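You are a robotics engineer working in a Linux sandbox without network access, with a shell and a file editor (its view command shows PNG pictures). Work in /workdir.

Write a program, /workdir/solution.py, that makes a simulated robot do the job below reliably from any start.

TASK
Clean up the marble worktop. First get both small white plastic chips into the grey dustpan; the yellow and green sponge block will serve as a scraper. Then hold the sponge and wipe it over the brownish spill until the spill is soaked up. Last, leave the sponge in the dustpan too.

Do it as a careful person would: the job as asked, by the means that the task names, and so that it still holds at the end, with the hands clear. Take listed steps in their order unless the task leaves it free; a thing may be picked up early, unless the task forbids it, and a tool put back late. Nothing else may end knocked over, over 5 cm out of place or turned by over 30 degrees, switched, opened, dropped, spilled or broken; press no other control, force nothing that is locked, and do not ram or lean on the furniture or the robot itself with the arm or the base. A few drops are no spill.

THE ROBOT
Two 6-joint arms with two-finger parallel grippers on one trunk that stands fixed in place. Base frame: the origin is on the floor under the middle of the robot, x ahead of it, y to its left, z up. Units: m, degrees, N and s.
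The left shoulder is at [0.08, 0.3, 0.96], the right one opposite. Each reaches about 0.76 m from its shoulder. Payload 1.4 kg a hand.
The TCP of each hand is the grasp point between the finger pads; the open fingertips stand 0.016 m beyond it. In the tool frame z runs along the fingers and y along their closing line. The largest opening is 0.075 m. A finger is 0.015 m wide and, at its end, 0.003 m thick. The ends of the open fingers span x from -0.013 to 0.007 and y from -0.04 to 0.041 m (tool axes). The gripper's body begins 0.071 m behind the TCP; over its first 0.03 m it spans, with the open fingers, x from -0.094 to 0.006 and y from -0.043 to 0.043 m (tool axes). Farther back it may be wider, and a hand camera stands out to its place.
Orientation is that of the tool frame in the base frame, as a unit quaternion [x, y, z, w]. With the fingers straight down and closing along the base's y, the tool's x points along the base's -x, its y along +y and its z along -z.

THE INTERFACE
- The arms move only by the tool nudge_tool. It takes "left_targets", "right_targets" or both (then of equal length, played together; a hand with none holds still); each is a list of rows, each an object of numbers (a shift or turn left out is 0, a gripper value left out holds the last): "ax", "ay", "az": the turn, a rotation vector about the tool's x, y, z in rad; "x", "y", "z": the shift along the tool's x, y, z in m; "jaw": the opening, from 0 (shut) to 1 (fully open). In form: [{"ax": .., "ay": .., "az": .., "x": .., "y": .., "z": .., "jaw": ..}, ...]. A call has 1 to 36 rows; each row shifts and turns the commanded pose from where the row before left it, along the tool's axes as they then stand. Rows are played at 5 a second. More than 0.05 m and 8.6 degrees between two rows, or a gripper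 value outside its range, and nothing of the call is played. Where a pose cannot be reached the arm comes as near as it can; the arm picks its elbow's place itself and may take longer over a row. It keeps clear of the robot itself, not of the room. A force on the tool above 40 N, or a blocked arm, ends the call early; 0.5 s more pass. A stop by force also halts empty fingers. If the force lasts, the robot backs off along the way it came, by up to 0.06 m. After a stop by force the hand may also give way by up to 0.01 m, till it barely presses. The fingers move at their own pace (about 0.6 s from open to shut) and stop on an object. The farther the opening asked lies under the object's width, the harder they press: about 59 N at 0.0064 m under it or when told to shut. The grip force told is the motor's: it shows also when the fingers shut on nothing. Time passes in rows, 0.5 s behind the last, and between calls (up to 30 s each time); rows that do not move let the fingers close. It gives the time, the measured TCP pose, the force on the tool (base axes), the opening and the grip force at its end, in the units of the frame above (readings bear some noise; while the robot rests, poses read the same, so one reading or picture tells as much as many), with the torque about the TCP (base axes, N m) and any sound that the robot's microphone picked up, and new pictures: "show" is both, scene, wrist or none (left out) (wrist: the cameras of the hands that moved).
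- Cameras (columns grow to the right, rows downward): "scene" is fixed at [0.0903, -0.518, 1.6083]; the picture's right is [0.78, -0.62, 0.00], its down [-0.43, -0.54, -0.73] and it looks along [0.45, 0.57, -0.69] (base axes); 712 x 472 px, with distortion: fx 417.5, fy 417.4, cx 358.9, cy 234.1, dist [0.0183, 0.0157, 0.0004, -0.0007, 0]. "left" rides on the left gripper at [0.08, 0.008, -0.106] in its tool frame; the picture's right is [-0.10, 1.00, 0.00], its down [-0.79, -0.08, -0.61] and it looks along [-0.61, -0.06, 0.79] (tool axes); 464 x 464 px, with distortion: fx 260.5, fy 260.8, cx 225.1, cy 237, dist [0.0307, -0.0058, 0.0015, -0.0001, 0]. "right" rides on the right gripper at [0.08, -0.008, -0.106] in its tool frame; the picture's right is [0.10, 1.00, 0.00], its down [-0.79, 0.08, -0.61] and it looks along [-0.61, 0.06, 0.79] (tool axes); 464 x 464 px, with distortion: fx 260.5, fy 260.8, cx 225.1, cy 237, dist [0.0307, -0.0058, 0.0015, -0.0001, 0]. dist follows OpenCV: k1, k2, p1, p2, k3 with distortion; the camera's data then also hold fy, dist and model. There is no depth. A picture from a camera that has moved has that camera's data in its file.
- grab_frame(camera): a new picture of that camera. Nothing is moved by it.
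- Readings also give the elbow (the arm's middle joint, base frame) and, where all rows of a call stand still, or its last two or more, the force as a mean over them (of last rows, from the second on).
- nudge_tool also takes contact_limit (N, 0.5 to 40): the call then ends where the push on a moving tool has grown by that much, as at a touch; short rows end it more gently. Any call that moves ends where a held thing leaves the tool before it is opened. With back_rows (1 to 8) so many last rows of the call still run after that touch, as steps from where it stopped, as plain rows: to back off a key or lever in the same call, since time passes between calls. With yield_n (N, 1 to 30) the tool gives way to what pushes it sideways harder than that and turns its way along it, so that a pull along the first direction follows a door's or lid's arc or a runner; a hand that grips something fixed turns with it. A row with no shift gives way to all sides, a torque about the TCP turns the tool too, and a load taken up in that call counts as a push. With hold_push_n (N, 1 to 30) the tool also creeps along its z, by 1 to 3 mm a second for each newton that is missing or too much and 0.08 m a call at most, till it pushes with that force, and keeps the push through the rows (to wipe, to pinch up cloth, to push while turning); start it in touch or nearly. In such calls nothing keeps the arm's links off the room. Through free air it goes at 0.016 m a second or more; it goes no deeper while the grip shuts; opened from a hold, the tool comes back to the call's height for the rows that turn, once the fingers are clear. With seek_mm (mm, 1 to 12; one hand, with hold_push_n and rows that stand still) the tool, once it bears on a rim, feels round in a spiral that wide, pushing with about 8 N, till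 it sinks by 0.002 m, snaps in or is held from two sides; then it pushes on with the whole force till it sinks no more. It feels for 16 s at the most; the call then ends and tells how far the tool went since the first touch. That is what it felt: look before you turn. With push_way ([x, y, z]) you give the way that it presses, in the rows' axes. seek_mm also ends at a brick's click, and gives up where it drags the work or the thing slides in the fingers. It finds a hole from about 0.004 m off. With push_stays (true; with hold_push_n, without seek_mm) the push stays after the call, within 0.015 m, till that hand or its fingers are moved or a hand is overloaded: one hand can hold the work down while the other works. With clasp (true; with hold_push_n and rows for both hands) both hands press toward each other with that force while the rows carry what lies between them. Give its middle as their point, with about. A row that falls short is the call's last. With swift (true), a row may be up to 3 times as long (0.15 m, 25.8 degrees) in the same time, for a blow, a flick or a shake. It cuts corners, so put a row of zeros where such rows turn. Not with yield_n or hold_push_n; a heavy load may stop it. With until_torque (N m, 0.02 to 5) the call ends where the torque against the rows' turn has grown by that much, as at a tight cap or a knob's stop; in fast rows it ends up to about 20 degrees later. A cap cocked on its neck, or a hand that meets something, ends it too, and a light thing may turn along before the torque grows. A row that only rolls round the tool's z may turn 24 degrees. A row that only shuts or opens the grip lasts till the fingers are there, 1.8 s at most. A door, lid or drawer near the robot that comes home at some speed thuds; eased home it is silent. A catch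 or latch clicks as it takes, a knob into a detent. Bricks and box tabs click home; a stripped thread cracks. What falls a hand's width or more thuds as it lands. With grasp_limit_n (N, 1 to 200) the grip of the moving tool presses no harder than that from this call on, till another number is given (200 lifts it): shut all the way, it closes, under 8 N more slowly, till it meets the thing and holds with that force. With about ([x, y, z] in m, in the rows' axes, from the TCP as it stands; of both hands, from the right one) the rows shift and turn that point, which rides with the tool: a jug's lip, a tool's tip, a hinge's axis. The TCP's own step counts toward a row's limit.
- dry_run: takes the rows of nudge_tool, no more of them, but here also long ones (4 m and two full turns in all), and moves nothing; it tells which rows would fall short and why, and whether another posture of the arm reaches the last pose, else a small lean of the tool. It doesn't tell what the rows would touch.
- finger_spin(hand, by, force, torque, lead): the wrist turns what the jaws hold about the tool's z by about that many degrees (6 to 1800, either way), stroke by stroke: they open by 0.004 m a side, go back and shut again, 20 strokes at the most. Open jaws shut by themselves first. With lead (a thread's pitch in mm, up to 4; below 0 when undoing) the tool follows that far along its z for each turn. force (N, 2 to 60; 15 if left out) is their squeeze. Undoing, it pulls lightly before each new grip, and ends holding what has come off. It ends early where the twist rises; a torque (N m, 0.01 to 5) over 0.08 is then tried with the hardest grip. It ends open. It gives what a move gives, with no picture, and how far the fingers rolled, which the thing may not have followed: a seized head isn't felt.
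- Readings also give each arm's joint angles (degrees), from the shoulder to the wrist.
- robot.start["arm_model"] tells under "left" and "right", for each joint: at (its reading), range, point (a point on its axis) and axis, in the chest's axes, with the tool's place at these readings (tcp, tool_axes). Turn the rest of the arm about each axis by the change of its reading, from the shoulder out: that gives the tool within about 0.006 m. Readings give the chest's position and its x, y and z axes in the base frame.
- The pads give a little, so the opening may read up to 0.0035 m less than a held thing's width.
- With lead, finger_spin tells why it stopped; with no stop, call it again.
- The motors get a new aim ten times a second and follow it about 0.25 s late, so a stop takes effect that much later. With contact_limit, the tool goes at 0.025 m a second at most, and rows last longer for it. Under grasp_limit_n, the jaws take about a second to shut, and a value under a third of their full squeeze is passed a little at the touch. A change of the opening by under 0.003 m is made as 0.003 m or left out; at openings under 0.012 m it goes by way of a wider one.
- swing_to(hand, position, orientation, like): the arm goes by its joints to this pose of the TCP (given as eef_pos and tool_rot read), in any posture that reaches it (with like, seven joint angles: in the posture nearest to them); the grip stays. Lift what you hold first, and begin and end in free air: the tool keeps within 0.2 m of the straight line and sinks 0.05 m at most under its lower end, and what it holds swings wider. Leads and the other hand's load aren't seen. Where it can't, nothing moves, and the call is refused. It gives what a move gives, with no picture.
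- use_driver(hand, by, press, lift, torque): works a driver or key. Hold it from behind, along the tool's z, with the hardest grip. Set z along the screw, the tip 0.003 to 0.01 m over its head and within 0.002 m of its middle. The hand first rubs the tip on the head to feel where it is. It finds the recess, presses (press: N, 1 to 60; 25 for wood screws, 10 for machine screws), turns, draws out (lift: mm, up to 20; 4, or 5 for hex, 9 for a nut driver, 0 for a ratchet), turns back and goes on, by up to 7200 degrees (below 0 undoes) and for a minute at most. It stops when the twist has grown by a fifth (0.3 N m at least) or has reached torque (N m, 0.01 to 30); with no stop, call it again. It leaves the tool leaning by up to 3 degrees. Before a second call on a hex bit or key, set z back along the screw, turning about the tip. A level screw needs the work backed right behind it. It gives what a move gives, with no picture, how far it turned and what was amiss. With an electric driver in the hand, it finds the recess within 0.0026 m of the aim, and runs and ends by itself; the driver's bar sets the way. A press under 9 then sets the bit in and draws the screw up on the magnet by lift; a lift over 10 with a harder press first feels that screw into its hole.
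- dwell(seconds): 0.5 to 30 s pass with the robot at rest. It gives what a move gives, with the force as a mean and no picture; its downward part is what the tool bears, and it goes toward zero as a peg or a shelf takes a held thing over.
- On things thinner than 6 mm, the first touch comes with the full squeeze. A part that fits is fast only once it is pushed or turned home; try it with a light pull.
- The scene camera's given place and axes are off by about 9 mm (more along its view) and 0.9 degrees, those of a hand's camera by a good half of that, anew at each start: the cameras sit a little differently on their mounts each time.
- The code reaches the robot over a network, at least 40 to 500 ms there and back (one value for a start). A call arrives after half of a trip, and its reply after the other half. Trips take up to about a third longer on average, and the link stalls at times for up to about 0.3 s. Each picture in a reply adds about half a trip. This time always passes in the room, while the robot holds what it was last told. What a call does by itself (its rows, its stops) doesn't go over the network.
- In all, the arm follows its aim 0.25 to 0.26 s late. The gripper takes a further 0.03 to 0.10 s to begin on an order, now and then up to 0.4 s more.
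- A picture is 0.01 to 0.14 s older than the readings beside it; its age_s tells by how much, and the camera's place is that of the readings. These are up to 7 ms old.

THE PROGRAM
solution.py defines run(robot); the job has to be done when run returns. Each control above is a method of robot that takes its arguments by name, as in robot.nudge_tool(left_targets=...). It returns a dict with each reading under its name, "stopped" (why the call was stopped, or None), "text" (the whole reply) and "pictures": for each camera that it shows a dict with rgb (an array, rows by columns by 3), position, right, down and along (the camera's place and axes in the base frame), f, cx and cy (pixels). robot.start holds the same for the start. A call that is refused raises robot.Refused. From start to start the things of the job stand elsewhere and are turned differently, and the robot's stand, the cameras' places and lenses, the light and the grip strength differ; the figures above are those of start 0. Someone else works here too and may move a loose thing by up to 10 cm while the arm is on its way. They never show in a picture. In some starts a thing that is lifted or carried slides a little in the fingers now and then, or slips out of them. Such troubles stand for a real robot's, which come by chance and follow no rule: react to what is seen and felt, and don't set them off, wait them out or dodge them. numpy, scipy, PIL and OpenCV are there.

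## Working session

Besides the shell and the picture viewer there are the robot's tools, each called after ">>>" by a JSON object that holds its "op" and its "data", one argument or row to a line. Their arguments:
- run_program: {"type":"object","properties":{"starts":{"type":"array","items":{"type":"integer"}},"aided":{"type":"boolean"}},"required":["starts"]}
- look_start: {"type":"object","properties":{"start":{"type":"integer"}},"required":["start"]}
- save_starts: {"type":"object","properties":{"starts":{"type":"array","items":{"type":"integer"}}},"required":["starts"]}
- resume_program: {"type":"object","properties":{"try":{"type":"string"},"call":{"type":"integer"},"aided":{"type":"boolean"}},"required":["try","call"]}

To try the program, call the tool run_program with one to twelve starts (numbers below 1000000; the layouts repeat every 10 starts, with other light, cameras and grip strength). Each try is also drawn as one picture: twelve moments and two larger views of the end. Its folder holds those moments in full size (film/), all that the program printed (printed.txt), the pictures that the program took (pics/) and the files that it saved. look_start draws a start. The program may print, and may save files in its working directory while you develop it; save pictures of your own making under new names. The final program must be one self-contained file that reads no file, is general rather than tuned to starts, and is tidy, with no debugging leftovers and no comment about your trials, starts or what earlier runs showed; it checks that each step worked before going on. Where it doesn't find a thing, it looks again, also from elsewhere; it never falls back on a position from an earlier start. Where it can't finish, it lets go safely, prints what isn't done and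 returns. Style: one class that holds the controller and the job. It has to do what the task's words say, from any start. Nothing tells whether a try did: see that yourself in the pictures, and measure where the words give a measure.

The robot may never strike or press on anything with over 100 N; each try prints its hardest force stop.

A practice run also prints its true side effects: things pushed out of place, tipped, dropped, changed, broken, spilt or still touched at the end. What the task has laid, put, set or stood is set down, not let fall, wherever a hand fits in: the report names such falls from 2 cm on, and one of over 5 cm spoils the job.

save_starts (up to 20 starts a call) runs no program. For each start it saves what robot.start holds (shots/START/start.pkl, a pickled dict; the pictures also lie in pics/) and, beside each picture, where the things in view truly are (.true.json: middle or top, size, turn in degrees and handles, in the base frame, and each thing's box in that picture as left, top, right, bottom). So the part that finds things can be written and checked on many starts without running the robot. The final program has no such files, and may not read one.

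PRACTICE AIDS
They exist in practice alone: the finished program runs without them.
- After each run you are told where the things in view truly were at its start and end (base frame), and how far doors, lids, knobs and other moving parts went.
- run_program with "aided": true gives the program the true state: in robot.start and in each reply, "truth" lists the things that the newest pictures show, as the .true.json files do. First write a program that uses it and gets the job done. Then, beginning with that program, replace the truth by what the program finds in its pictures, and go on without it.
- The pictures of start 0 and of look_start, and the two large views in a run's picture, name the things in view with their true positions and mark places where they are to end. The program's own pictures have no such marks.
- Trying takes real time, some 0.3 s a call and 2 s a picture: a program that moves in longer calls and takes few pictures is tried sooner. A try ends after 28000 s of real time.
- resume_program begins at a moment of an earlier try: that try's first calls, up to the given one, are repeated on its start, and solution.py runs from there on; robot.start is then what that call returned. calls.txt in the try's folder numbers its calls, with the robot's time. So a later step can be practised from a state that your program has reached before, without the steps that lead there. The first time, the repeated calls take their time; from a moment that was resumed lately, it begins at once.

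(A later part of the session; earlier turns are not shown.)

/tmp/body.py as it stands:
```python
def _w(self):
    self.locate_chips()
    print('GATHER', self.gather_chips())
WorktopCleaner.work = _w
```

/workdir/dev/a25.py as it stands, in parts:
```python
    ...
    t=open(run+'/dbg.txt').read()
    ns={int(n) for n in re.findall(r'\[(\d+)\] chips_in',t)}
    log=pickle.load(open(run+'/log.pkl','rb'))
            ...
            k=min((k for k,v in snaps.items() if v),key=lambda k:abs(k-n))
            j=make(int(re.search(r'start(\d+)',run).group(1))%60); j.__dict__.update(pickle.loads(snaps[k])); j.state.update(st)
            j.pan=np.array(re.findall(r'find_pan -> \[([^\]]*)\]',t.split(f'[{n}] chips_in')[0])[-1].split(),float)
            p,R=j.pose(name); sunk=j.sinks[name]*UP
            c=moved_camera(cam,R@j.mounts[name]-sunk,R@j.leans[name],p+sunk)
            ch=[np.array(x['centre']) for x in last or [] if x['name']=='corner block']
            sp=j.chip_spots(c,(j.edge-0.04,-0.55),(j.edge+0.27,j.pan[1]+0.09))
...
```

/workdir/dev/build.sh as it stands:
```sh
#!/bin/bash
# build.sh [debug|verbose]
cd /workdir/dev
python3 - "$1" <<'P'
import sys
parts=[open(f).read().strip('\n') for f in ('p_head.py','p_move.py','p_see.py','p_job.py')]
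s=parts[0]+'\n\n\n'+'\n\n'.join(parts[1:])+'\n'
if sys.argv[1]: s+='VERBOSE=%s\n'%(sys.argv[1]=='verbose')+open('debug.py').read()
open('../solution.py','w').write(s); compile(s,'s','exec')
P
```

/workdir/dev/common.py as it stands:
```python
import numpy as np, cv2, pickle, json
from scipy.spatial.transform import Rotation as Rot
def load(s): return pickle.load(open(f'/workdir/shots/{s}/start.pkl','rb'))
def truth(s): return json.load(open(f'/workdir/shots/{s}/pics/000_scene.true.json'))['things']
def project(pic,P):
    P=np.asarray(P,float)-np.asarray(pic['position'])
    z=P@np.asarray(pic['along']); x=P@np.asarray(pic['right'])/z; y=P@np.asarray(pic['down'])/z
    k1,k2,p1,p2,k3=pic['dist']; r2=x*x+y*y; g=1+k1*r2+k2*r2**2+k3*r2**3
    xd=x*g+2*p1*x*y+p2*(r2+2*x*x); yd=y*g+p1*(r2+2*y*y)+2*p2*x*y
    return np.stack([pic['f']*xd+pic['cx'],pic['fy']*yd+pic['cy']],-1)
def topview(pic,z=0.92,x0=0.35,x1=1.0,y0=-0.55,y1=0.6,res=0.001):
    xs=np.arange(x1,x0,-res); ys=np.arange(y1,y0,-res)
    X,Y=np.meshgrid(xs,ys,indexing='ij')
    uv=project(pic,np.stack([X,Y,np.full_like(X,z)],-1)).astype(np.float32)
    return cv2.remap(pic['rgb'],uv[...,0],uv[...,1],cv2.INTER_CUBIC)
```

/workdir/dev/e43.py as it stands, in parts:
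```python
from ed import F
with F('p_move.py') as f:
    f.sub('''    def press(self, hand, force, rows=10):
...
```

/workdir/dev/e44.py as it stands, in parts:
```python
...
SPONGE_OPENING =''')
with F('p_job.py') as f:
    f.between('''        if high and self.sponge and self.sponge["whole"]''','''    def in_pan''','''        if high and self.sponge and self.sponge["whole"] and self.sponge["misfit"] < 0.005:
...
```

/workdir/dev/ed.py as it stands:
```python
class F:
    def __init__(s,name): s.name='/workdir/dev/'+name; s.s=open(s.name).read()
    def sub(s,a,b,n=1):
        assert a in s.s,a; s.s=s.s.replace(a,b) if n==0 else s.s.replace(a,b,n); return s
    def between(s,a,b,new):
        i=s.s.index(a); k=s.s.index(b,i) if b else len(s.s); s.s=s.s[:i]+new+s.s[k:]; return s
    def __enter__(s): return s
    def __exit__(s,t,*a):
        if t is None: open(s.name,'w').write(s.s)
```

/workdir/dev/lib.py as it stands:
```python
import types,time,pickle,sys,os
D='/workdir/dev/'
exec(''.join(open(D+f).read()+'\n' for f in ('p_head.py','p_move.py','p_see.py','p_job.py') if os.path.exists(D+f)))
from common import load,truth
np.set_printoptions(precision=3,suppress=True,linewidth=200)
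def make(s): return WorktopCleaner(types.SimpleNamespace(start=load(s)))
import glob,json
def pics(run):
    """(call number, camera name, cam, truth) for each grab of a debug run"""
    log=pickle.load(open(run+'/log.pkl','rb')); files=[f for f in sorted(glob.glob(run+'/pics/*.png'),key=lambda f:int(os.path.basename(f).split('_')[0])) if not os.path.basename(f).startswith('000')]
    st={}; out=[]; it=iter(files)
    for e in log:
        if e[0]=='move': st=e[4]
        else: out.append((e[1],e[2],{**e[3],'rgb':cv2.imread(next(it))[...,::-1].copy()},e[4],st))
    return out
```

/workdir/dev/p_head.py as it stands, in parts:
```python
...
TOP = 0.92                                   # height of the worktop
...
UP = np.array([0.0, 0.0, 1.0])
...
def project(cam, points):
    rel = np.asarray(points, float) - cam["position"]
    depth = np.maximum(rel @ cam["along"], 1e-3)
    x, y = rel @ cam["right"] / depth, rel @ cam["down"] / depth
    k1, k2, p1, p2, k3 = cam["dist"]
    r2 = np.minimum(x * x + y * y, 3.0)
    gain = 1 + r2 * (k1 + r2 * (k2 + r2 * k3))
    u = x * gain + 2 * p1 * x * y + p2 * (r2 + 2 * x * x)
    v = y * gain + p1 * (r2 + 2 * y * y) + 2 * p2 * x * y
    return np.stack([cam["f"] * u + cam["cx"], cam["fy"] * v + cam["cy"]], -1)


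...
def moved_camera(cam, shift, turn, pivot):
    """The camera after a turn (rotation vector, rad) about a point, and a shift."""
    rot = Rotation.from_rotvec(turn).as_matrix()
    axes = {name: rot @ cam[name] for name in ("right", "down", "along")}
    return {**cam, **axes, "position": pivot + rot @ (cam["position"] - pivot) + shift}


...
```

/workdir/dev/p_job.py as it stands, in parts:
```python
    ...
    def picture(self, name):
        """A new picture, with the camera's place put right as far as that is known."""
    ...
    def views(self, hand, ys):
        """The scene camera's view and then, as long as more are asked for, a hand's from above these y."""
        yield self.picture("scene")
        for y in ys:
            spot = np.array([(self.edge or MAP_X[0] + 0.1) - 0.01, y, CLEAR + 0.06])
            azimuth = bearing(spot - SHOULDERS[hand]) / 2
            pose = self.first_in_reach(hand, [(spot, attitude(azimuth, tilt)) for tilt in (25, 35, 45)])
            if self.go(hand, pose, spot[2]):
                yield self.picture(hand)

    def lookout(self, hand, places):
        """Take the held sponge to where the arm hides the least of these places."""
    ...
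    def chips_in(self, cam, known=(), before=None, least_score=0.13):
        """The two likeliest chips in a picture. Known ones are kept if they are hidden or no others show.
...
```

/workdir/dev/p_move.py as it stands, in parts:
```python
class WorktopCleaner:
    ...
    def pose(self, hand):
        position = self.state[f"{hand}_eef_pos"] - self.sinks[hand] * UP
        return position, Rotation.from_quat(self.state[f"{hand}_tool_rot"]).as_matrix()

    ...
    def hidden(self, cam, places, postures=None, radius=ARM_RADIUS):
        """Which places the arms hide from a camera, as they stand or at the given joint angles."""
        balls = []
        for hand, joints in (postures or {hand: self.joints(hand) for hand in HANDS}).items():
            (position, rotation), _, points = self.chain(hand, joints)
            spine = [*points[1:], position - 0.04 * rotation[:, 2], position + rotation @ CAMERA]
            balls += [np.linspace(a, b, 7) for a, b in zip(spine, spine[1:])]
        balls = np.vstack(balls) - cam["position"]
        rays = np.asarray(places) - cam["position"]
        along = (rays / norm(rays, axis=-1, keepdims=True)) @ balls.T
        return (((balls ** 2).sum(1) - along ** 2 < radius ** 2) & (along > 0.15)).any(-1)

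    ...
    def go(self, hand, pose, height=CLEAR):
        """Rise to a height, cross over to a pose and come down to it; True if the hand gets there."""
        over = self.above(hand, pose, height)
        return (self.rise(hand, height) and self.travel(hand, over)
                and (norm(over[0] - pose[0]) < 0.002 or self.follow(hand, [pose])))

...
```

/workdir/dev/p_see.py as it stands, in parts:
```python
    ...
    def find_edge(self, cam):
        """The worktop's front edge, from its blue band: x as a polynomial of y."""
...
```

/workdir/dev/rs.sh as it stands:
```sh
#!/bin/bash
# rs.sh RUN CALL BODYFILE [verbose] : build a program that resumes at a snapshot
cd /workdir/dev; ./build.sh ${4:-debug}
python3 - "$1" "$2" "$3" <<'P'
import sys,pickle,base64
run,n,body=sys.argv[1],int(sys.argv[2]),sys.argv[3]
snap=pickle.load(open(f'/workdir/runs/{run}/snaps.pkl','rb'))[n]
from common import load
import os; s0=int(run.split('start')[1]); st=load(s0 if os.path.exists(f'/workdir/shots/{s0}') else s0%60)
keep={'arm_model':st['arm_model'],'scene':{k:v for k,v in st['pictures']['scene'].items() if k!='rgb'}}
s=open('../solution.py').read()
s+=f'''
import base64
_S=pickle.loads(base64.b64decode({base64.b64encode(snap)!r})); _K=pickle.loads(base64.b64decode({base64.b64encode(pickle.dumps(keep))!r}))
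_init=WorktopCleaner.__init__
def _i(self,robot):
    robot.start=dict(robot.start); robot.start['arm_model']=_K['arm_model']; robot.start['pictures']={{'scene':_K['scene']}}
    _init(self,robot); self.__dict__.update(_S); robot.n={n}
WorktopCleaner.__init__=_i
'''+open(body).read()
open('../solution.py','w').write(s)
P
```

```bash
cd /workdir/dev && sed -n 112,156p ../runs/047_start101/dbg.txt | sed -E 's/ rot \[[^]]*\]//' | cut -c1-130; tail -1 ../runs/047_start101/dbg.txt; python3 - <<'E'
from lib import *
fs=sorted(glob.glob('/workdir/runs/047_start101/pics/*.png')); print(len(fs),[os.path.basename(f) for f in fs[:12]])
E
```

```text
  [372] holds_sponge -> True 7.2 
[372 551s] lookout right <(12, 3)>
 [373] r True at [ 0.527 -0.088  1.   ] err [0. 0. 1.] F [-5.0, -3.7, -1.8] w 0.0406
 [374] r True at [ 0.558 -0.446  0.988] err [  2.   1. -10.] F [3.8, -1.6, 0.3] w 0.0406
     TRUE sponge [0.565, -0.444, 0.975]   0.996
 [375] holds_sponge -> True 7.4 
[376] find_pan -> [ 0.585 -0.012 77.5  ]  
[376] chips_in -> ([ 0.568 -0.037  0.92 ], [ 0.594 -0.413  0.92 ])  
[376 555s] scrape_once [ 0.594 -0.413  0.92 ] <(23, 3)>
 [376 555s] hold_pan
  [377] jaws -> 0.007  
  [378] l True at [0.531 0.075 1.01 ] err [-2. -3. -0.] F [-11.1, 5.9, -7.3] w 0.007
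  [379] l True at [0.559 0.064 0.955] err [-2. -1.  7.] F [-0.2, -0.4, 1.9] w 0.007
  [380] l press [0.561 0.064 0.931] F [5.7, -4.4, 9.0] w 0.007
 [381] r True at [ 0.575 -0.481  1.007] err [-1.  2.  9.] F [-11.1, 5.1, -5.3] w 0.0406
 [382] r True at [ 0.578 -0.483  0.98 ] err [2. 0. 3.] F [6.2, -2.5, 3.1] w 0.0406
     TRUE sponge [0.586, -0.476, 0.967]   0.988
 [383] holds_sponge -> True 7.3 
 [384] r True at [ 0.581 -0.485  0.954] err [ 5. -2.  3.] F [5.0, -0.9, 3.4] w 0.0406
 [385] r True at [ 0.579 -0.484  0.952] err [ 3. -1.  0.] F [2.7, -0.2, 0.9] w 0.0406
 [386] r press [ 0.58  -0.485  0.948] F [5.7, -2.4, 3.8] w 0.0406
 [387] r True at [ 0.578 -0.4    0.945] err [  2. -11.  -3.] F [5.7, -2.4, 3.8] w 0.0406
 [388] r True at [ 0.577 -0.323  0.944] err [ 2. -0. -1.] F [5.2, -2.2, 3.1] w 0.0406
 [389] r True at [ 0.57  -0.256  0.944] err [1. 1. 0.] F [6.0, -1.6, 3.9] w 0.0406
 [390] r True at [ 0.562 -0.207  0.943] err [-0.  1. -1.] F [5.3, -2.2, 4.5] w 0.0406
 [391] r True at [ 0.59  -0.155  0.941] err [-8. -1. -2.] F [-8.1, -4.9, 4.2] w 0.0406
 [392] r True at [ 0.584 -0.043  0.946] err [8. 5. 5.] F [-5.6, -4.6, 3.3] w 0.0378
 [393] r False at [ 0.574 -0.048  0.951] err [-14.  15. -30.] F [-7.7, -3.1, -1.4] w 0.0374
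 [394] r True at [ 0.57  -0.051  0.976] err [ -4.  -3. -11.] F [-0.7, -0.3, 0.1] w 0.0374
     TRUE sponge [0.575, -0.057, 0.963]   0.985
 [395] holds_sponge -> True 8.6 
 [396] l False at [0.539 0.073 0.993] err [  1.  -2. -32.] F [-11.7, 4.7, -6.1] w 0.007
 [397] l True at [0.539 0.076 1.017] err [ 1.  1. -8.] F [-9.8, 3.8, -7.4] w 0.007
 [398] l True at [0.164 0.53  1.024] err [-2.  4. -1.] F [-0.9, -1.0, 0.3] w 0.007
 [399] jaws -> 0.0746  
 [399 598s] lookout right <(12, 3)>
  [400] r True at [ 0.559 -0.057  0.988] err [  2.   0. -11.] F [8.7, 4.7, 3.1] w 0.0374
  [401] r True at [ 0.557 -0.45   0.997] err [ 0. -3. -2.] F [9.9, -2.8, 3.5] w 0.0374
      TRUE sponge [0.564, -0.447, 0.983]   1.004
  [402] holds_sponge -> True 8.2 
     TRUE corner [0.556, -0.02, 0.932] -3.0 1 [0.924, 0.94]
     TRUE dustpa [0.596, 0.044, 0.952] -104.0 0 [0.92, 0.984] C=[ 0.581 -0.016  0.952]
     TRUE corner [-0.9, -1.096, 0.008] 175.0 0 [0.0, 0.016]
 [403] find_pan -> [ 0.586 -0.011 77.5  ]  
 [403] chips_in -> ([ 0.557 -0.016  0.92 ], [ 0.591 -0.415  0.92 ])  
mounts {'left': array([-0.009, -0.002,  0.001]), 'right': array([ 0.001,  0.002, -0.007])} leans {'left': array([-0.393,  3.827, -0.243]), 'right': array([ 7.345, -1.209, -5.337])} sinks {'left': np.float64(0.02), 'right': np.float64(0.010190059197859539)} scene [-0.001  0.009 -0.005 -0.002 -0.001  0.003] edge 0.4985000000000001 disp [ 0.01   0.025 -0.   ]
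66 ['326_scene.png', '327_scene.png', '330_right.png', '332_right.png', '334_right.png', '336_scene.png', '339_scene.png', '353_scene.png', '354_scene.png', '355_scene.png', '358_right.png', '360_right.png']
```

```bash
cd /workdir/dev && python3 - <<'E'
from lib import *
run='/workdir/runs/047_start101'
log=pickle.load(open(run+'/log.pkl','rb')); files=sorted(glob.glob(run+'/pics/*.png'))
E=[e for e in log if e[0]=='pic']; print(len(E),len(files))
P={e[1]:(e,f) for e,f in zip(E,files[-len(E):])}
tiles=[]
for n in (376,403,294):
    e,f=P[n]; im=cv2.imread(f)
    if e[2]=='scene':
        cv2.circle(im,tuple(project(e[3],[0.594,-0.42,0.936]).astype(int).tolist()),18,(255,0,255),1)
        im=cv2.resize(im[272:472,100:400],(696,464),interpolation=cv2.INTER_CUBIC)
    tiles.append(im)
cv2.imwrite('/tmp/v.png',np.hstack(tiles))
E
```

```text
66 66
```

View /tmp/v.png

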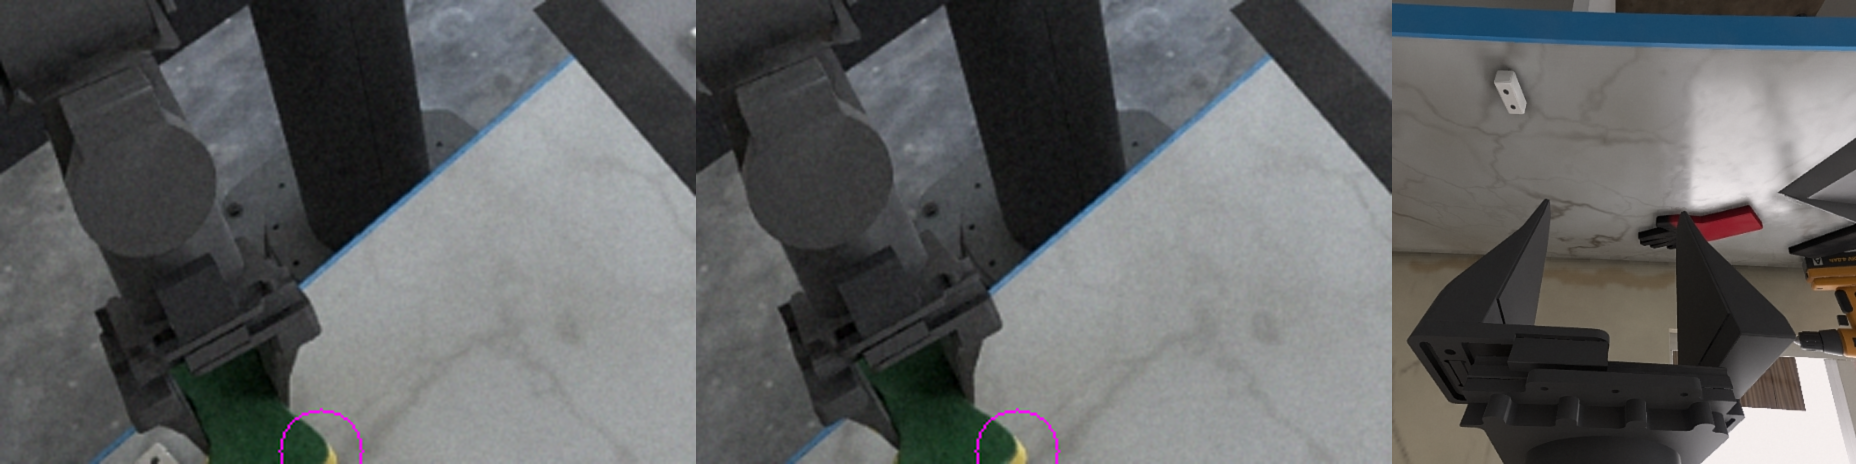

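```bash
cd /workdir/dev && cat > a26.py <<'E'
from lib import *
import re
def level(j,cam):
    line=j.find_edge(cam)
    if line is None: return cam,None
    x,y,z=cam['position']
    pitch=np.arctan2(np.polyval(line,y)-x,z-TOP)-np.arctan2(j.edge-x,z-TOP)
    return moved_camera(cam,0,np.array([0,pitch,0]),cam['position']),(round(np.degrees(pitch),1),round(np.degrees(line[0]),1))
for run in sorted(glob.glob('/workdir/runs/04*_start*')):
    if not os.path.exists(run+'/snaps.pkl'): continue
    t=open(run+'/dbg.txt').read()
    ns={int(n) for n in re.findall(r'\[(\d+)\] chips_in',t)}
    log=pickle.load(open(run+'/log.pkl','rb'))
    if not any(e[0]=='pic' and e[1] in ns and e[2]=='right' for e in log): continue
    snaps=pickle.load(open(run+'/snaps.pkl','rb')); last=None
    if not any(snaps.values()): continue
    for n,name,cam,tr,st in pics(run):
        if name=='scene' and sum(x['name']=='corner block' for x in tr or [])>0: last=tr
        if n in ns and name=='right':
            k=min((k for k,v in snaps.items() if v),key=lambda k:abs(k-n))
            j=make(int(re.search(r'start(\d+)',run).group(1))%60); j.__dict__.update(pickle.loads(snaps[k])); j.state.update(st)
            j.pan=np.array(re.findall(r'find_pan -> \[([^\]]*)\]',t.split(f'[{n}] chips_in')[0])[-1].split(),float)
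            p,R=j.pose(name); sunk=j.sinks[name]*UP
            ch=[np.array(x['centre']) for x in last or [] if x['name']=='corner block']
            out=[]
            for lean,lev in ((1,0),(0,0),(1,1),(0,1)):
                c=moved_camera(cam,R@j.mounts[name]-sunk,lean*R@j.leans[name],p+sunk); info=''
                if lev: c,info=level(j,c)
                got=j.chips_in(c,least_score=0.3)
                out.append(str([(min([(g-x)[:2] for x in ch],key=norm)*1000).round().astype(int).tolist() for g in got])+str(info))
            if out[0]!='[]': print(run[-12:],n,' | '.join(out).replace('np.float64',''))
E
python3 a26.py | cut -c1-200
```

```text
/040_start53 208 [[13, 16], [9, 0]] | [[9, 14], [4, -2]] | []((-3.6), (2.3)) | []((-3.9), (2.0))
/040_start53 210 [[2, 9], [-3, -5]] | [[-2, 6], [-2, 8]] | [[-2, 6], [-2, 8]]((0.6), (-3.2)) | [[-4, 5], [-4, 6]]((0.3), (-3.7))
/040_start59 208 [[11, -3]] | [[2, -7]] | [[6, -6]]((0.7), (-3.2)) | [[7, -4]]((-0.6), (-0.6))
/040_start68 192 [[20, 15]] | [[-2, 6]] | [[20, 15]]None | [[-2, 6]]None
/040_start88 186 [[35, -44]] | [[-17, -8]] | [[35, -44]]None | [[60, 31]]((-9.3), (4.9))
/040_start88 233 [[34, -43]] | [[-17, -8]] | [[34, -43]]None | [[54, 27]]((-8.7), (4.3))
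044_start109 100 [[-22, -5], [-18, -8]] | [[-22, -5], [-18, -8]] | [[-10, -7], [-7, -8]]((-1.2), (0.3)) | [[-10, -7], [-7, -8]]((-1.2), (0.3))
045_start101 282 [[50, -1]] | [[32, 23]] | []((-1.6), (6.6)) | [[32, 23]]None
045_start101 284 [[14, -22]] | [[39, 25]] | [[-16, -34]]((3.7), (-5.4)) | [[19, 14]]((2.2), (0.6))
045_start101 308 [[46, 0]] | [[29, 24]] | [[46, 0]]None | [[29, 24]]None
045_start101 310 [[10, -23]] | [[35, 24]] | [[-14, -34]]((3.5), (-6.0)) | [[16, 12]]((2.3), (0.0))
045_start101 416 [[48, -2]] | [[30, 22]] | [[48, -2]]None | [[30, 22]]None
045_start101 418 [[11, -24]] | [[36, 24]] | [[-11, -34]]((3.3), (-5.7)) | [[18, 13]]((2.2), (0.3))
045_start101 425 [[46, 0]] | [[29, 24]] | [[46, 0]]None | [[29, 24]]None
045_start101 427 [[11, -23]] | [[35, 24]] | [[-11, -33]]((3.3), (-5.7)) | [[18, 15]]((2.0), (0.0))
045_start101 518 [[47, 0]] | [[30, 24]] | [[47, 0]]None | [[30, 24]]None
045_start101 520 [[12, -23]] | [[36, 25]] | [[-10, -32]]((3.1), (-6.0)) | [[19, 14]]((2.2), (0.3))
045_start111 256 [[67, 9]] | [[35, 30], [35, 11]] | []((-1.9), (6.9)) | [[35, 30], [35, 11]]None
047_start101 290 [[52, -2]] | [[33, 24]] | []((-1.6), (6.6)) | [[33, 24]]None
047_start101 292 [[13, -23]] | [[38, 24]] | [[-17, -35]]((3.9), (-5.2)) | [[16, 13]]((2.5), (0.3))
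047_start101 294 [[44, -49]] | [[20, -11]] | [[26, -43]]((2.3), (-6.6)) | [[2, -4]]((2.5), (-0.3))
047_start101 318 [[44, -1]] | [[30, 24]] | [[44, -1]]None | [[30, 24]]None
047_start101 320 [[13, -24]] | [[37, 24]] | [[-15, -35]]((3.8), (-5.4)) | [[16, 12]]((2.5), (0.3))
047_start101 322 [[44, -49]] | [[20, -9]] | [[27, -41]]((2.3), (-6.6)) | [[2, -4]]((2.6), (-0.3))
047_start101 529 [[39, 1]] | [[30, 28]] | [[39, 1]]None | [[30, 28]]None
047_start101 531 [[6, -29]] | [[33, 25]] | [[-13, -38]]((2.9), (-6.9)) | [[19, 17]]((1.9), (1.1))
```

```bash
cd /workdir/dev && python3 - <<'E'
from ed import F
with F('p_job.py') as f:
    f.sub('''            if self.go(hand, pose, spot[2]):
                yield self.picture(hand)
''','''            if self.go(hand, pose, spot[2]):
                self.leans[hand] = np.zeros(3)      # a lean holds only for the posture that it was measured in
                yield self.picture(hand)
''')
with F('p_move.py') as f:
    f.sub('''"""Which places the arms hide from a camera, as they stand or at the given joint angles."""''','''"""Which places the arms and a held sponge hide from a camera, now or at the given joint angles."""''')
    f.sub('''            balls += [np.linspace(a, b, 7) for a, b in zip(spine, spine[1:])]
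''','''            balls += [np.linspace(a, b, 7) for a, b in zip(spine, spine[1:])]
            if self.grip and self.grip["hand"] == hand:
                balls.append(position + 0.02 * rotation[:, 2])
''')
E
./rs.sh 045_start101 285 /tmp/body.py
```

```text
(no output)
```

>>> {"op": "resume_program", "data": {
  "try": "045_start101",
  "call": 285,
  "aided": true
}}

```text
start 101: the program ran to its end; ended at 728 s after 198 calls; force stops 0; side effects: none; picture: runs/048_start101/film.png
truly, at the start (base frame, m): corner block middle [0.636, -0.285, 0.928], turned 59.0 degrees; dustpan middle [0.678, -0.06, 0.952], turned -180.0 degrees; corner block middle [0.546, -0.377, 0.928], turned 39.0 degrees; sponge middle [0.571, 0.269, 0.936]; work glove middle [0.796, 0.323, 0.929]; work glove middle [0.83, -0.23, 0.929]
truly, at the end (base frame, m): corner block middle [0.59, -0.044, 0.932], turned -81.0 degrees; dustpan middle [0.676, -0.056, 0.952], turned -179.0 degrees; corner block middle [0.598, -0.079, 0.932], turned -83.0 degrees; sponge middle [0.568, 0.446, 0.936]
truly, parts that move: top near drawer runner slides from 0 (shut) to 400 (open) mm: 0 at the start, 0 to 0 on the way, 0 at the end
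undone 3 {'take_sponge': 3, 'lay_sponge': 3, 'scrape_once': 1, 'lift_pan_along': 3, 'wipe ': 0, 'holds_sponge -> False': 0, 'locate_sponge': 0, 'nudge_sponge': 0} !! 2 ['Not done: scrape the chips into the dustpan and put it back; wipe up the spill; leave the sponge in the dustpan.']
```

```bash
cd /workdir/dev && ./build.sh debug
```

```text
(no output)
```

>>> {"op": "run_program", "data": {
  "starts": [101,1001,121,131,141,151,87,90,92,93,95,138],
  "aided": true
}}

```text
start 101: the program ran to its end; ended at 618 s after 421 calls; force stops 0; side effects: dustpan was pushed out of place; picture: runs/049_start101/film.png
truly, at the start (base frame, m): corner block middle [0.636, -0.285, 0.928], turned 59.0 degrees; dustpan middle [0.678, -0.06, 0.952], turned -180.0 degrees; corner block middle [0.546, -0.377, 0.928], turned 39.0 degrees; sponge middle [0.571, 0.269, 0.936]; work glove middle [0.796, 0.323, 0.929]; work glove middle [0.83, -0.23, 0.929]
truly, at the end (base frame, m): corner block middle [0.554, 0.005, 0.932], turned 9.0 degrees; dustpan middle [0.616, 0.095, 0.952], turned -92.0 degrees; corner block middle [0.623, 0.03, 0.932], turned -4.0 degrees; sponge middle [0.525, -0.097, 0.937]
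truly, parts that move: worktop drill direction switch slides from -4 (shut) to 4 (open) mm: 4 at the start, 4 to 4 on the way, 4 at the end; worktop drill trigger slides from 0 (shut) to 7 (open) mm: -0 at the start, -0 to -0 on the way, -0 at the end; top near drawer runner slides from 0 (shut) to 400 (open) mm: 0 at the start, 0 to 0 on the way, 0 at the end
undone 3 {'take_sponge': 10, 'lay_sponge': 10, 'scrape_once': 2, 'lift_pan_along': 2, 'wipe ': 0, 'holds_sponge -> False': 0, 'locate_sponge': 0, 'nudge_sponge': 0} !! 0 ["Stopped: the sponge can't be gripped.", 'Not done: scrape the chips into the dustpan and put it back; wipe up the spill; leave the sponge in the dustpan.']

start 1001: the program ran to its end; ended at 587 s after 372 calls; force stops 0; side effects: none; picture: runs/049_start1001/film.png
truly, at the start (base frame, m): corner block middle [0.636, -0.285, 0.928], turned 59.0 degrees; dustpan middle [0.678, -0.06, 0.952], turned -180.0 degrees; corner block middle [0.546, -0.377, 0.928], turned 39.0 degrees; sponge middle [0.571, 0.269, 0.936]; work glove middle [0.796, 0.323, 0.929]; work glove middle [0.83, -0.23, 0.929]
truly, at the end (base frame, m): corner block middle [0.627, -0.066, 0.932], turned -69.0 degrees; dustpan middle [0.677, -0.059, 0.952], turned -179.0 degrees; corner block middle [0.614, -0.079, 0.932], turned -68.0 degrees; sponge middle [0.599, 0.012, 0.94]
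truly, parts that move: worktop drill direction switch slides from -4 (shut) to 4 (open) mm: 4 at the start, 4 to 4 on the way, 4 at the end; worktop drill trigger slides from 0 (shut) to 7 (open) mm: -0 at the start, -0 to -0 on the way, -0 at the end; top near drawer runner slides from 0 (shut) to 400 (open) mm: 0 at the start, 0 to 0 on the way, 0 at the end
undone 0 {'take_sponge': 5, 'lay_sponge': 5, 'scrape_once': 2, 'lift_pan_along': 4, 'wipe ': 2, 'holds_sponge -> False': 0, 'locate_sponge': 1, 'nudge_sponge': 0} !! 3 []

start 121: the program ran to its end; ended at 505 s after 339 calls; force stops 0; side effects: none; picture: runs/049_start121/film.png
truly, at the start (base frame, m): corner block middle [0.636, -0.285, 0.928], turned 59.0 degrees; dustpan middle [0.678, -0.06, 0.952], turned -180.0 degrees; corner block middle [0.546, -0.377, 0.928], turned 39.0 degrees; sponge middle [0.571, 0.269, 0.936]; top near drawer runner middle [0.755, -0.456, 0.818], slid to 0.0 (shut 0.0, open 0.4); work glove middle [0.796, 0.323, 0.929]; work glove middle [0.83, -0.23, 0.929]
truly, at the end (base frame, m): corner block middle [0.601, -0.069, 0.932], turned -77.0 degrees; dustpan middle [0.67, -0.066, 0.952], turned 179.0 degrees; corner block middle [0.621, -0.088, 0.932], turned -92.0 degrees; sponge middle [0.591, 0.006, 0.94]
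truly, parts that move: top near drawer runner slides from 0 (shut) to 400 (open) mm: 0 at the start, 0 to 0 on the way, 0 at the end; worktop drill direction switch slides from -4 (shut) to 4 (open) mm: 4 at the start, 4 to 4 on the way, 4 at the end; worktop drill trigger slides from 0 (shut) to 7 (open) mm: -0 at the start, -0 to -0 on the way, -0 at the end
undone 0 {'take_sponge': 5, 'lay_sponge': 5, 'scrape_once': 2, 'lift_pan_along': 4, 'wipe ': 2, 'holds_sponge -> False': 0, 'locate_sponge': 1, 'nudge_sponge': 0} !! 5 []

start 131: the program ran to its end; ended at 504 s after 345 calls; force stops 0; side effects: none; picture: runs/049_start131/film.png
truly, at the start (base frame, m): corner block middle [0.636, -0.285, 0.928], turned 59.0 degrees; dustpan middle [0.678, -0.06, 0.952], turned -180.0 degrees; corner block middle [0.546, -0.377, 0.928], turned 39.0 degrees; sponge middle [0.571, 0.269, 0.936]; work glove middle [0.796, 0.323, 0.929]; work glove middle [0.83, -0.23, 0.929]
truly, at the end (base frame, m): corner block middle [0.611, -0.037, 0.932], turned -74.0 degrees; dustpan middle [0.68, -0.055, 0.952], turned -178.0 degrees; corner block middle [0.628, -0.09, 0.932], turned -63.0 degrees; sponge middle [0.597, 0.022, 0.94]
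truly, parts that move: worktop drill direction switch slides from -4 (shut) to 4 (open) mm: 4 at the start, 4 to 4 on the way, 4 at the end; worktop drill trigger slides from 0 (shut) to 7 (open) mm: -0 at the start, -0 to -0 on the way, -0 at the end; top near drawer runner slides from 0 (shut) to 400 (open) mm: 0 at the start, 0 to 0 on the way, 0 at the end
undone 0 {'take_sponge': 5, 'lay_sponge': 5, 'scrape_once': 2, 'lift_pan_along': 4, 'wipe ': 2, 'holds_sponge -> False': 0, 'locate_sponge': 1, 'nudge_sponge': 0} !! 6 []

start 141: the program ran to its end; ended at 512 s after 356 calls; force stops 0; side effects: none; picture: runs/049_start141/film.png
truly, at the start (base frame, m): corner block middle [0.636, -0.285, 0.928], turned 59.0 degrees; dustpan middle [0.678, -0.06, 0.952], turned -180.0 degrees; corner block middle [0.546, -0.377, 0.928], turned 39.0 degrees; sponge middle [0.571, 0.269, 0.936]; work glove middle [0.796, 0.323, 0.929]; work glove middle [0.83, -0.23, 0.929]
truly, at the end (base frame, m): corner block middle [0.607, -0.05, 0.932], turned -73.0 degrees; dustpan middle [0.675, -0.064, 0.952], turned -179.0 degrees; corner block middle [0.629, -0.072, 0.932], turned -84.0 degrees; sponge middle [0.61, 0.004, 0.94]
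truly, parts that move: worktop drill direction switch slides from -4 (shut) to 4 (open) mm: 4 at the start, 4 to 4 on the way, 4 at the end; worktop drill trigger slides from 0 (shut) to 7 (open) mm: -0 at the start, -0 to -0 on the way, -0 at the end; top near drawer runner slides from 0 (shut) to 400 (open) mm: 0 at the start, 0 to 0 on the way, 0 at the end
undone 0 {'take_sponge': 5, 'lay_sponge': 5, 'scrape_once': 2, 'lift_pan_along': 4, 'wipe ': 2, 'holds_sponge -> False': 0, 'locate_sponge': 1, 'nudge_sponge': 0} !! 1 []

start 151: the program ran to its end; ended at 703 s after 353 calls; force stops 0; side effects: none; picture: runs/049_start151/film.png
truly, at the start (base frame, m): corner block middle [0.636, -0.285, 0.928], turned 59.0 degrees; dustpan middle [0.678, -0.06, 0.952], turned -180.0 degrees; corner block middle [0.546, -0.377, 0.928], turned 39.0 degrees; sponge middle [0.571, 0.269, 0.936]; work glove middle [0.796, 0.323, 0.929]; work glove middle [0.83, -0.23, 0.929]
truly, at the end (base frame, m): corner block middle [0.636, -0.047, 0.932], turned -88.0 degrees; dustpan middle [0.676, -0.06, 0.952], turned -179.0 degrees; corner block middle [0.618, -0.034, 0.932], turned 93.0 degrees; sponge middle [0.596, 0.016, 0.947]
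truly, parts that move: worktop drill direction switch slides from -4 (shut) to 4 (open) mm: 4 at the start, 4 to 4 on the way, 4 at the end; worktop drill trigger slides from 0 (shut) to 7 (open) mm: -0 at the start, -0 to -0 on the way, -0 at the end; top near drawer runner slides from 0 (shut) to 400 (open) mm: 0 at the start, 0 to 0 on the way, 0 at the end
undone 0 {'take_sponge': 5, 'lay_sponge': 5, 'scrape_once': 2, 'lift_pan_along': 4, 'wipe ': 2, 'holds_sponge -> False': 0, 'locate_sponge': 1, 'nudge_sponge': 0} !! 4 []

start 87: the program ran to its end; ended at 517 s after 336 calls; force stops 0; side effects: none; picture: runs/049_start87/film.png
truly, at the start (base frame, m): corner block middle [0.47, -0.252, 0.928], turned -84.0 degrees; dustpan middle [0.628, -0.01, 0.952], turned -180.0 degrees; corner block middle [0.532, -0.324, 0.928], turned -94.0 degrees; sponge middle [0.561, 0.324, 0.936]; work glove middle [0.746, 0.373, 0.929]
truly, at the end (base frame, m): corner block middle [0.583, 0.007, 0.932], turned -172.0 degrees; dustpan middle [0.623, -0.022, 0.952], turned 179.0 degrees; corner block middle [0.609, 0.007, 0.932], turned -79.0 degrees; sponge middle [0.536, -0.046, 0.942]
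truly, parts that move: worktop drill trigger slides from 0 (shut) to 7 (open) mm: -0 at the start, -0 to -0 on the way, -0 at the end; top near drawer runner slides from 0 (shut) to 400 (open) mm: 0 at the start, 0 to 0 on the way, 0 at the end; worktop drill direction switch slides from -4 (shut) to 4 (open) mm: 4 at the start, 4 to 4 on the way, 4 at the end
undone 0 {'take_sponge': 5, 'lay_sponge': 5, 'scrape_once': 2, 'lift_pan_along': 4, 'wipe ': 2, 'holds_sponge -> False': 0, 'locate_sponge': 1, 'nudge_sponge': 0} !! 1 []

start 90: the program ran to its end; ended at 582 s after 331 calls; force stops 0; side effects: none; picture: runs/049_start90/film.png
truly, at the start (base frame, m): corner block middle [0.648, -0.13, 0.928], turned 149.0 degrees; dustpan middle [0.628, 0.04, 0.952], turned -180.0 degrees; corner block middle [0.648, -0.298, 0.928], turned 171.0 degrees; sponge middle [0.528, 0.438, 0.936]; top near drawer runner middle [0.705, -0.356, 0.818], slid to 0.0 (shut 0.0, open 0.4)
truly, at the end (base frame, m): corner block middle [0.554, 0.074, 0.932], turned 102.0 degrees; dustpan middle [0.625, 0.034, 0.952], turned -180.0 degrees; corner block middle [0.578, 0.052, 0.932], turned 112.0 degrees; sponge middle [0.556, -0.011, 0.94]
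truly, parts that move: top near drawer runner slides from 0 (shut) to 400 (open) mm: 0 at the start, 0 to 0 on the way, 0 at the end; worktop drill trigger slides from 0 (shut) to 7 (open) mm: -0 at the start, -0 to -0 on the way, -0 at the end; worktop drill direction switch slides from -4 (shut) to 4 (open) mm: 4 at the start, 4 to 4 on the way, 4 at the end
undone 0 {'take_sponge': 5, 'lay_sponge': 5, 'scrape_once': 2, 'lift_pan_along': 4, 'wipe ': 2, 'holds_sponge -> False': 0, 'locate_sponge': 1, 'nudge_sponge': 0} !! 4 []

start 92: the program ran to its end; ended at 525 s after 330 calls; force stops 0; side effects: none; picture: runs/049_start92/film.png
truly, at the start (base frame, m): corner block middle [0.584, -0.17, 0.928], turned 69.0 degrees; dustpan middle [0.628, -0.01, 0.952], turned -180.0 degrees; corner block middle [0.619, -0.295, 0.928], turned -41.0 degrees; sponge middle [0.587, 0.327, 0.936]; work glove middle [0.746, 0.373, 0.929]
truly, at the end (base frame, m): corner block middle [0.585, -0.019, 0.932], turned -158.0 degrees; dustpan middle [0.61, -0.015, 0.952], turned 177.0 degrees; corner block middle [0.553, 0.022, 0.932], turned -88.0 degrees; sponge middle [0.524, -0.059, 0.942]
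truly, parts that move: worktop drill direction switch slides from -4 (shut) to 4 (open) mm: 4 at the start, 4 to 4 on the way, 4 at the end; worktop drill trigger slides from 0 (shut) to 7 (open) mm: -0 at the start, -0 to -0 on the way, -0 at the end
undone 0 {'take_sponge': 5, 'lay_sponge': 5, 'scrape_once': 2, 'lift_pan_along': 4, 'wipe ': 2, 'holds_sponge -> False': 0, 'locate_sponge': 1, 'nudge_sponge': 0} !! 6 []

start 93: the program ran to its end; ended at 529 s after 343 calls; force stops 0; side effects: none; picture: runs/049_start93/film.png
truly, at the start (base frame, m): corner block middle [0.553, -0.315, 0.928], turned 73.0 degrees; dustpan middle [0.628, -0.01, 0.952], turned -180.0 degrees; corner block middle [0.624, -0.283, 0.928], turned 111.0 degrees; sponge middle [0.502, 0.409, 0.936]; work glove middle [0.746, 0.373, 0.929]
truly, at the end (base frame, m): corner block middle [0.607, -0.003, 0.932], turned 8.0 degrees; dustpan middle [0.636, -0.017, 0.952], turned -176.0 degrees; corner block middle [0.579, -0.012, 0.932], turned 96.0 degrees; sponge middle [0.554, -0.07, 0.941]
truly, parts that move: worktop drill trigger slides from 0 (shut) to 7 (open) mm: -0 at the start, -0 to -0 on the way, -0 at the end; worktop drill direction switch slides from -4 (shut) to 4 (open) mm: 4 at the start, 4 to 4 on the way, 4 at the end
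undone 0 {'take_sponge': 5, 'lay_sponge': 5, 'scrape_once': 2, 'lift_pan_along': 4, 'wipe ': 2, 'holds_sponge -> False': 0, 'locate_sponge': 1, 'nudge_sponge': 0} !! 2 []

start 95: the program ran to its end; ended at 519 s after 337 calls; force stops 1, the hardest at 40 N; side effects: none; picture: runs/049_start95/film.png
truly, at the start (base frame, m): corner block middle [0.661, -0.21, 0.928], turned -22.0 degrees; dustpan middle [0.628, -0.01, 0.952], turned -180.0 degrees; corner block middle [0.644, -0.325, 0.928], turned -76.0 degrees; sponge middle [0.496, 0.407, 0.936]
truly, at the end (base frame, m): corner block middle [0.562, 0.012, 0.932], turned -61.0 degrees; dustpan middle [0.627, -0.018, 0.952], turned -179.0 degrees; corner block middle [0.585, -0.017, 0.932], turned -103.0 degrees; sponge middle [0.535, -0.077, 0.942]
truly, parts that move: worktop drill trigger slides from 0 (shut) to 7 (open) mm: -0 at the start, -0 to -0 on the way, -0 at the end; worktop drill direction switch slides from -4 (shut) to 4 (open) mm: 4 at the start, 4 to 4 on the way, 4 at the end
undone 0 {'take_sponge': 5, 'lay_sponge': 5, 'scrape_once': 2, 'lift_pan_along': 4, 'wipe ': 2, 'holds_sponge -> False': 0, 'locate_sponge': 1, 'nudge_sponge': 0} !! 2 []

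start 138: the program ran to its end; ended at 520 s after 333 calls; force stops 0; side effects: none; picture: runs/049_start138/film.png
truly, at the start (base frame, m): corner block middle [0.52, -0.132, 0.928], turned 75.0 degrees; dustpan middle [0.628, 0.04, 0.952], turned -180.0 degrees; corner block middle [0.544, -0.175, 0.928], turned 11.0 degrees; sponge middle [0.496, 0.41, 0.936]; top near drawer runner middle [0.705, -0.356, 0.818], slid to 0.0 (shut 0.0, open 0.4)
truly, at the end (base frame, m): corner block middle [0.573, 0.035, 0.932], turned 116.0 degrees; dustpan middle [0.623, 0.029, 0.952], turned 179.0 degrees; corner block middle [0.579, 0.061, 0.932], turned -50.0 degrees; sponge middle [0.544, -0.025, 0.94]
truly, parts that move: top near drawer runner slides from 0 (shut) to 400 (open) mm: 0 at the start, 0 to 0 on the way, 0 at the end; worktop drill trigger slides from 0 (shut) to 7 (open) mm: -0 at the start, -0 to -0 on the way, -0 at the end; worktop drill direction switch slides from -4 (shut) to 4 (open) mm: 4 at the start, 4 to 4 on the way, 4 at the end
undone 0 {'take_sponge': 5, 'lay_sponge': 5, 'scrape_once': 2, 'lift_pan_along': 4, 'wipe ': 2, 'holds_sponge -> False': 0, 'locate_sponge': 1, 'nudge_sponge': 0} !! 3 []
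```

```bash
cd /workdir/dev && grep -n -E "sight_sponge|take_sponge|lay_sponge|TRUE sponge|grip_sponge|handover" ../runs/049_start101/dbg.txt | sed -E 's/standing.*misfit/m/; s/, doubt.*//; s/ +/ /g' | cut -c1-130 | awk -F: '$1>230' | head -48; tail -1 ../runs/049_start101/dbg.txt
```

```text
232: TRUE sponge [0.646, -0.355, 0.957] 0.977
244: TRUE sponge [0.573, -0.034, 0.97] 0.991
254: TRUE sponge [0.565, -0.445, 0.973] 0.995
261:[207] handover_spot -> [ 0.527 -0.085 -15. ] 
262:[207 306s] lay_sponge right 0.5268 -0.085 -15
266: TRUE sponge [0.527, -0.093, 0.951] 0.972
273: TRUE sponge [0.528, -0.093, 0.938] 0.955
274: [216] sight_sponge -> {at=[ 0.53 -0.086 0.924], yaw=-14.63, lean=[0. 0.], m=0.002092
277:[218 323s] lay_sponge left 0.5668 0.45 10
278: [218 323s] take_sponge left ((36, 0.012), (42, 0.012), (30, 0.012), (45, 0.012))
282: [222] sight_sponge -> {at=[ 0.522 -0.11 0.924], yaw=-14.85, lean=[0. 0.], m=0.002122
284: [223] handover_spot -> [ 0.527 -0.085 -15. ] 
285: [223 338s] lay_sponge right 0.5268 -0.085 -15
286: [223 338s] take_sponge right ((36, 0.012), (42, 0.012), (30, 0.012), (45, 0.012))
290: [227] sight_sponge -> {at=[ 0.532 -0.086 0.924], yaw=-13.59, lean=[0. 0.], m=0.001707
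295: [232] sight_sponge -> {at=[ 0.533 -0.084 0.924], yaw=166.4, lean=[0. 0.], m=0.001936
296: [232 348s] grip_sponge right -13.56 (36, 0.012)
298: [234] sight_sponge -> {at=[ 0.531 -0.086 0.924], yaw=-14.1, lean=[0. 0.], m=0.001916
300: [236] sight_sponge -> {at=[ 0.531 -0.087 0.924], yaw=-13.85, lean=[0. 0.], m=0.001721
304: TRUE sponge [0.528, -0.094, 0.975] 0.994
309: TRUE sponge [0.527, -0.094, 0.962] 0.983
317: TRUE sponge [0.527, -0.096, 0.937] 0.954
318: [250] sight_sponge -> {at=[ 0.53 -0.088 0.924], yaw=-15.31, lean=[0. 0.], m=0.002207
324: [256] sight_sponge -> {at=[ 0.521 -0.111 0.924], yaw=163.9, lean=[0. 0.], m=0.002186
326: [257] handover_spot -> [ 0.527 -0.085 -15. ] 
327: [257 386s] lay_sponge right 0.5268 -0.085 -15
328: [257 386s] take_sponge right ((36, 0.012), (42, 0.012), (30, 0.012), (45, 0.012))
332: [261] sight_sponge -> {at=[ 0.53 -0.089 0.924], yaw=-14.97, lean=[0. 0.], m=0.001802
336: [265] sight_sponge -> {at=[ 0.531 -0.087 0.924], yaw=164.7, lean=[0. 0.], m=0.001917
337: [265 396s] grip_sponge right -15.28 (36, 0.012)
339: [267] sight_sponge -> {at=[ 0.53 -0.09 0.924], yaw=-15.47, lean=[-0. 0.001], m=0.00227
341: [269] sight_sponge -> {at=[ 0.53 -0.09 0.924], yaw=-15.21, lean=[-0. 0.001], m=0.001796
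345: TRUE sponge [0.526, -0.098, 0.971] 0.99
350: TRUE sponge [0.528, -0.095, 0.96] 0.98
358: TRUE sponge [0.527, -0.096, 0.937] 0.955
359: [283] sight_sponge -> {at=[ 0.529 -0.088 0.924], yaw=164.6, lean=[0. 0.], m=0.001904
365: [289] sight_sponge -> {at=[ 0.523 -0.111 0.924], yaw=-15.96, lean=[0. 0.], m=0.002188
368: [291] handover_spot -> [ 0.527 -0.085 -15. ] 
369: [291 435s] lay_sponge right 0.5268 -0.085 -15
370: [291 435s] take_sponge right ((36, 0.012), (42, 0.012), (30, 0.012), (45, 0.012))
374: [295] sight_sponge -> {at=[ 0.531 -0.092 0.924], yaw=-15.4, lean=[0. 0.], m=0.001666
379: [300] sight_sponge -> {at=[ 0.53 -0.088 0.924], yaw=164.9, lean=[0. 0.], m=0.002002
380: [300 445s] grip_sponge right -15.09 (36, 0.012)
383: [303] sight_sponge -> {at=[ 0.529 -0.09 0.923], yaw=-15.33, lean=[-0. -0.], m=0.00199
387: TRUE sponge [0.525, -0.097, 0.974] 0.994
392: TRUE sponge [0.526, -0.094, 0.961] 0.981
400: TRUE sponge [0.525, -0.095, 0.938] 0.956
401: [317] sight_sponge -> {at=[ 0.529 -0.089 0.924], yaw=-16.18, lean=[0. 0.], m=0.001832
mounts {'left': array([-0.009, -0.003, -0.   ]), 'right': array([ 0.001,  0.002, -0.007])} leans {'left': array([-1.876,  1.311,  1.697]), 'right': array([ 3.891, -0.078, -3.627])} sinks {'left': np.float64(0.02), 'right': np.float64(0.010478462461301245)} scene [ 0.     0.003 -0.002 -0.    -0.001  0.003] edge 0.49675000000000014 disp [ 0.01   0.017 -0.   ]
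```

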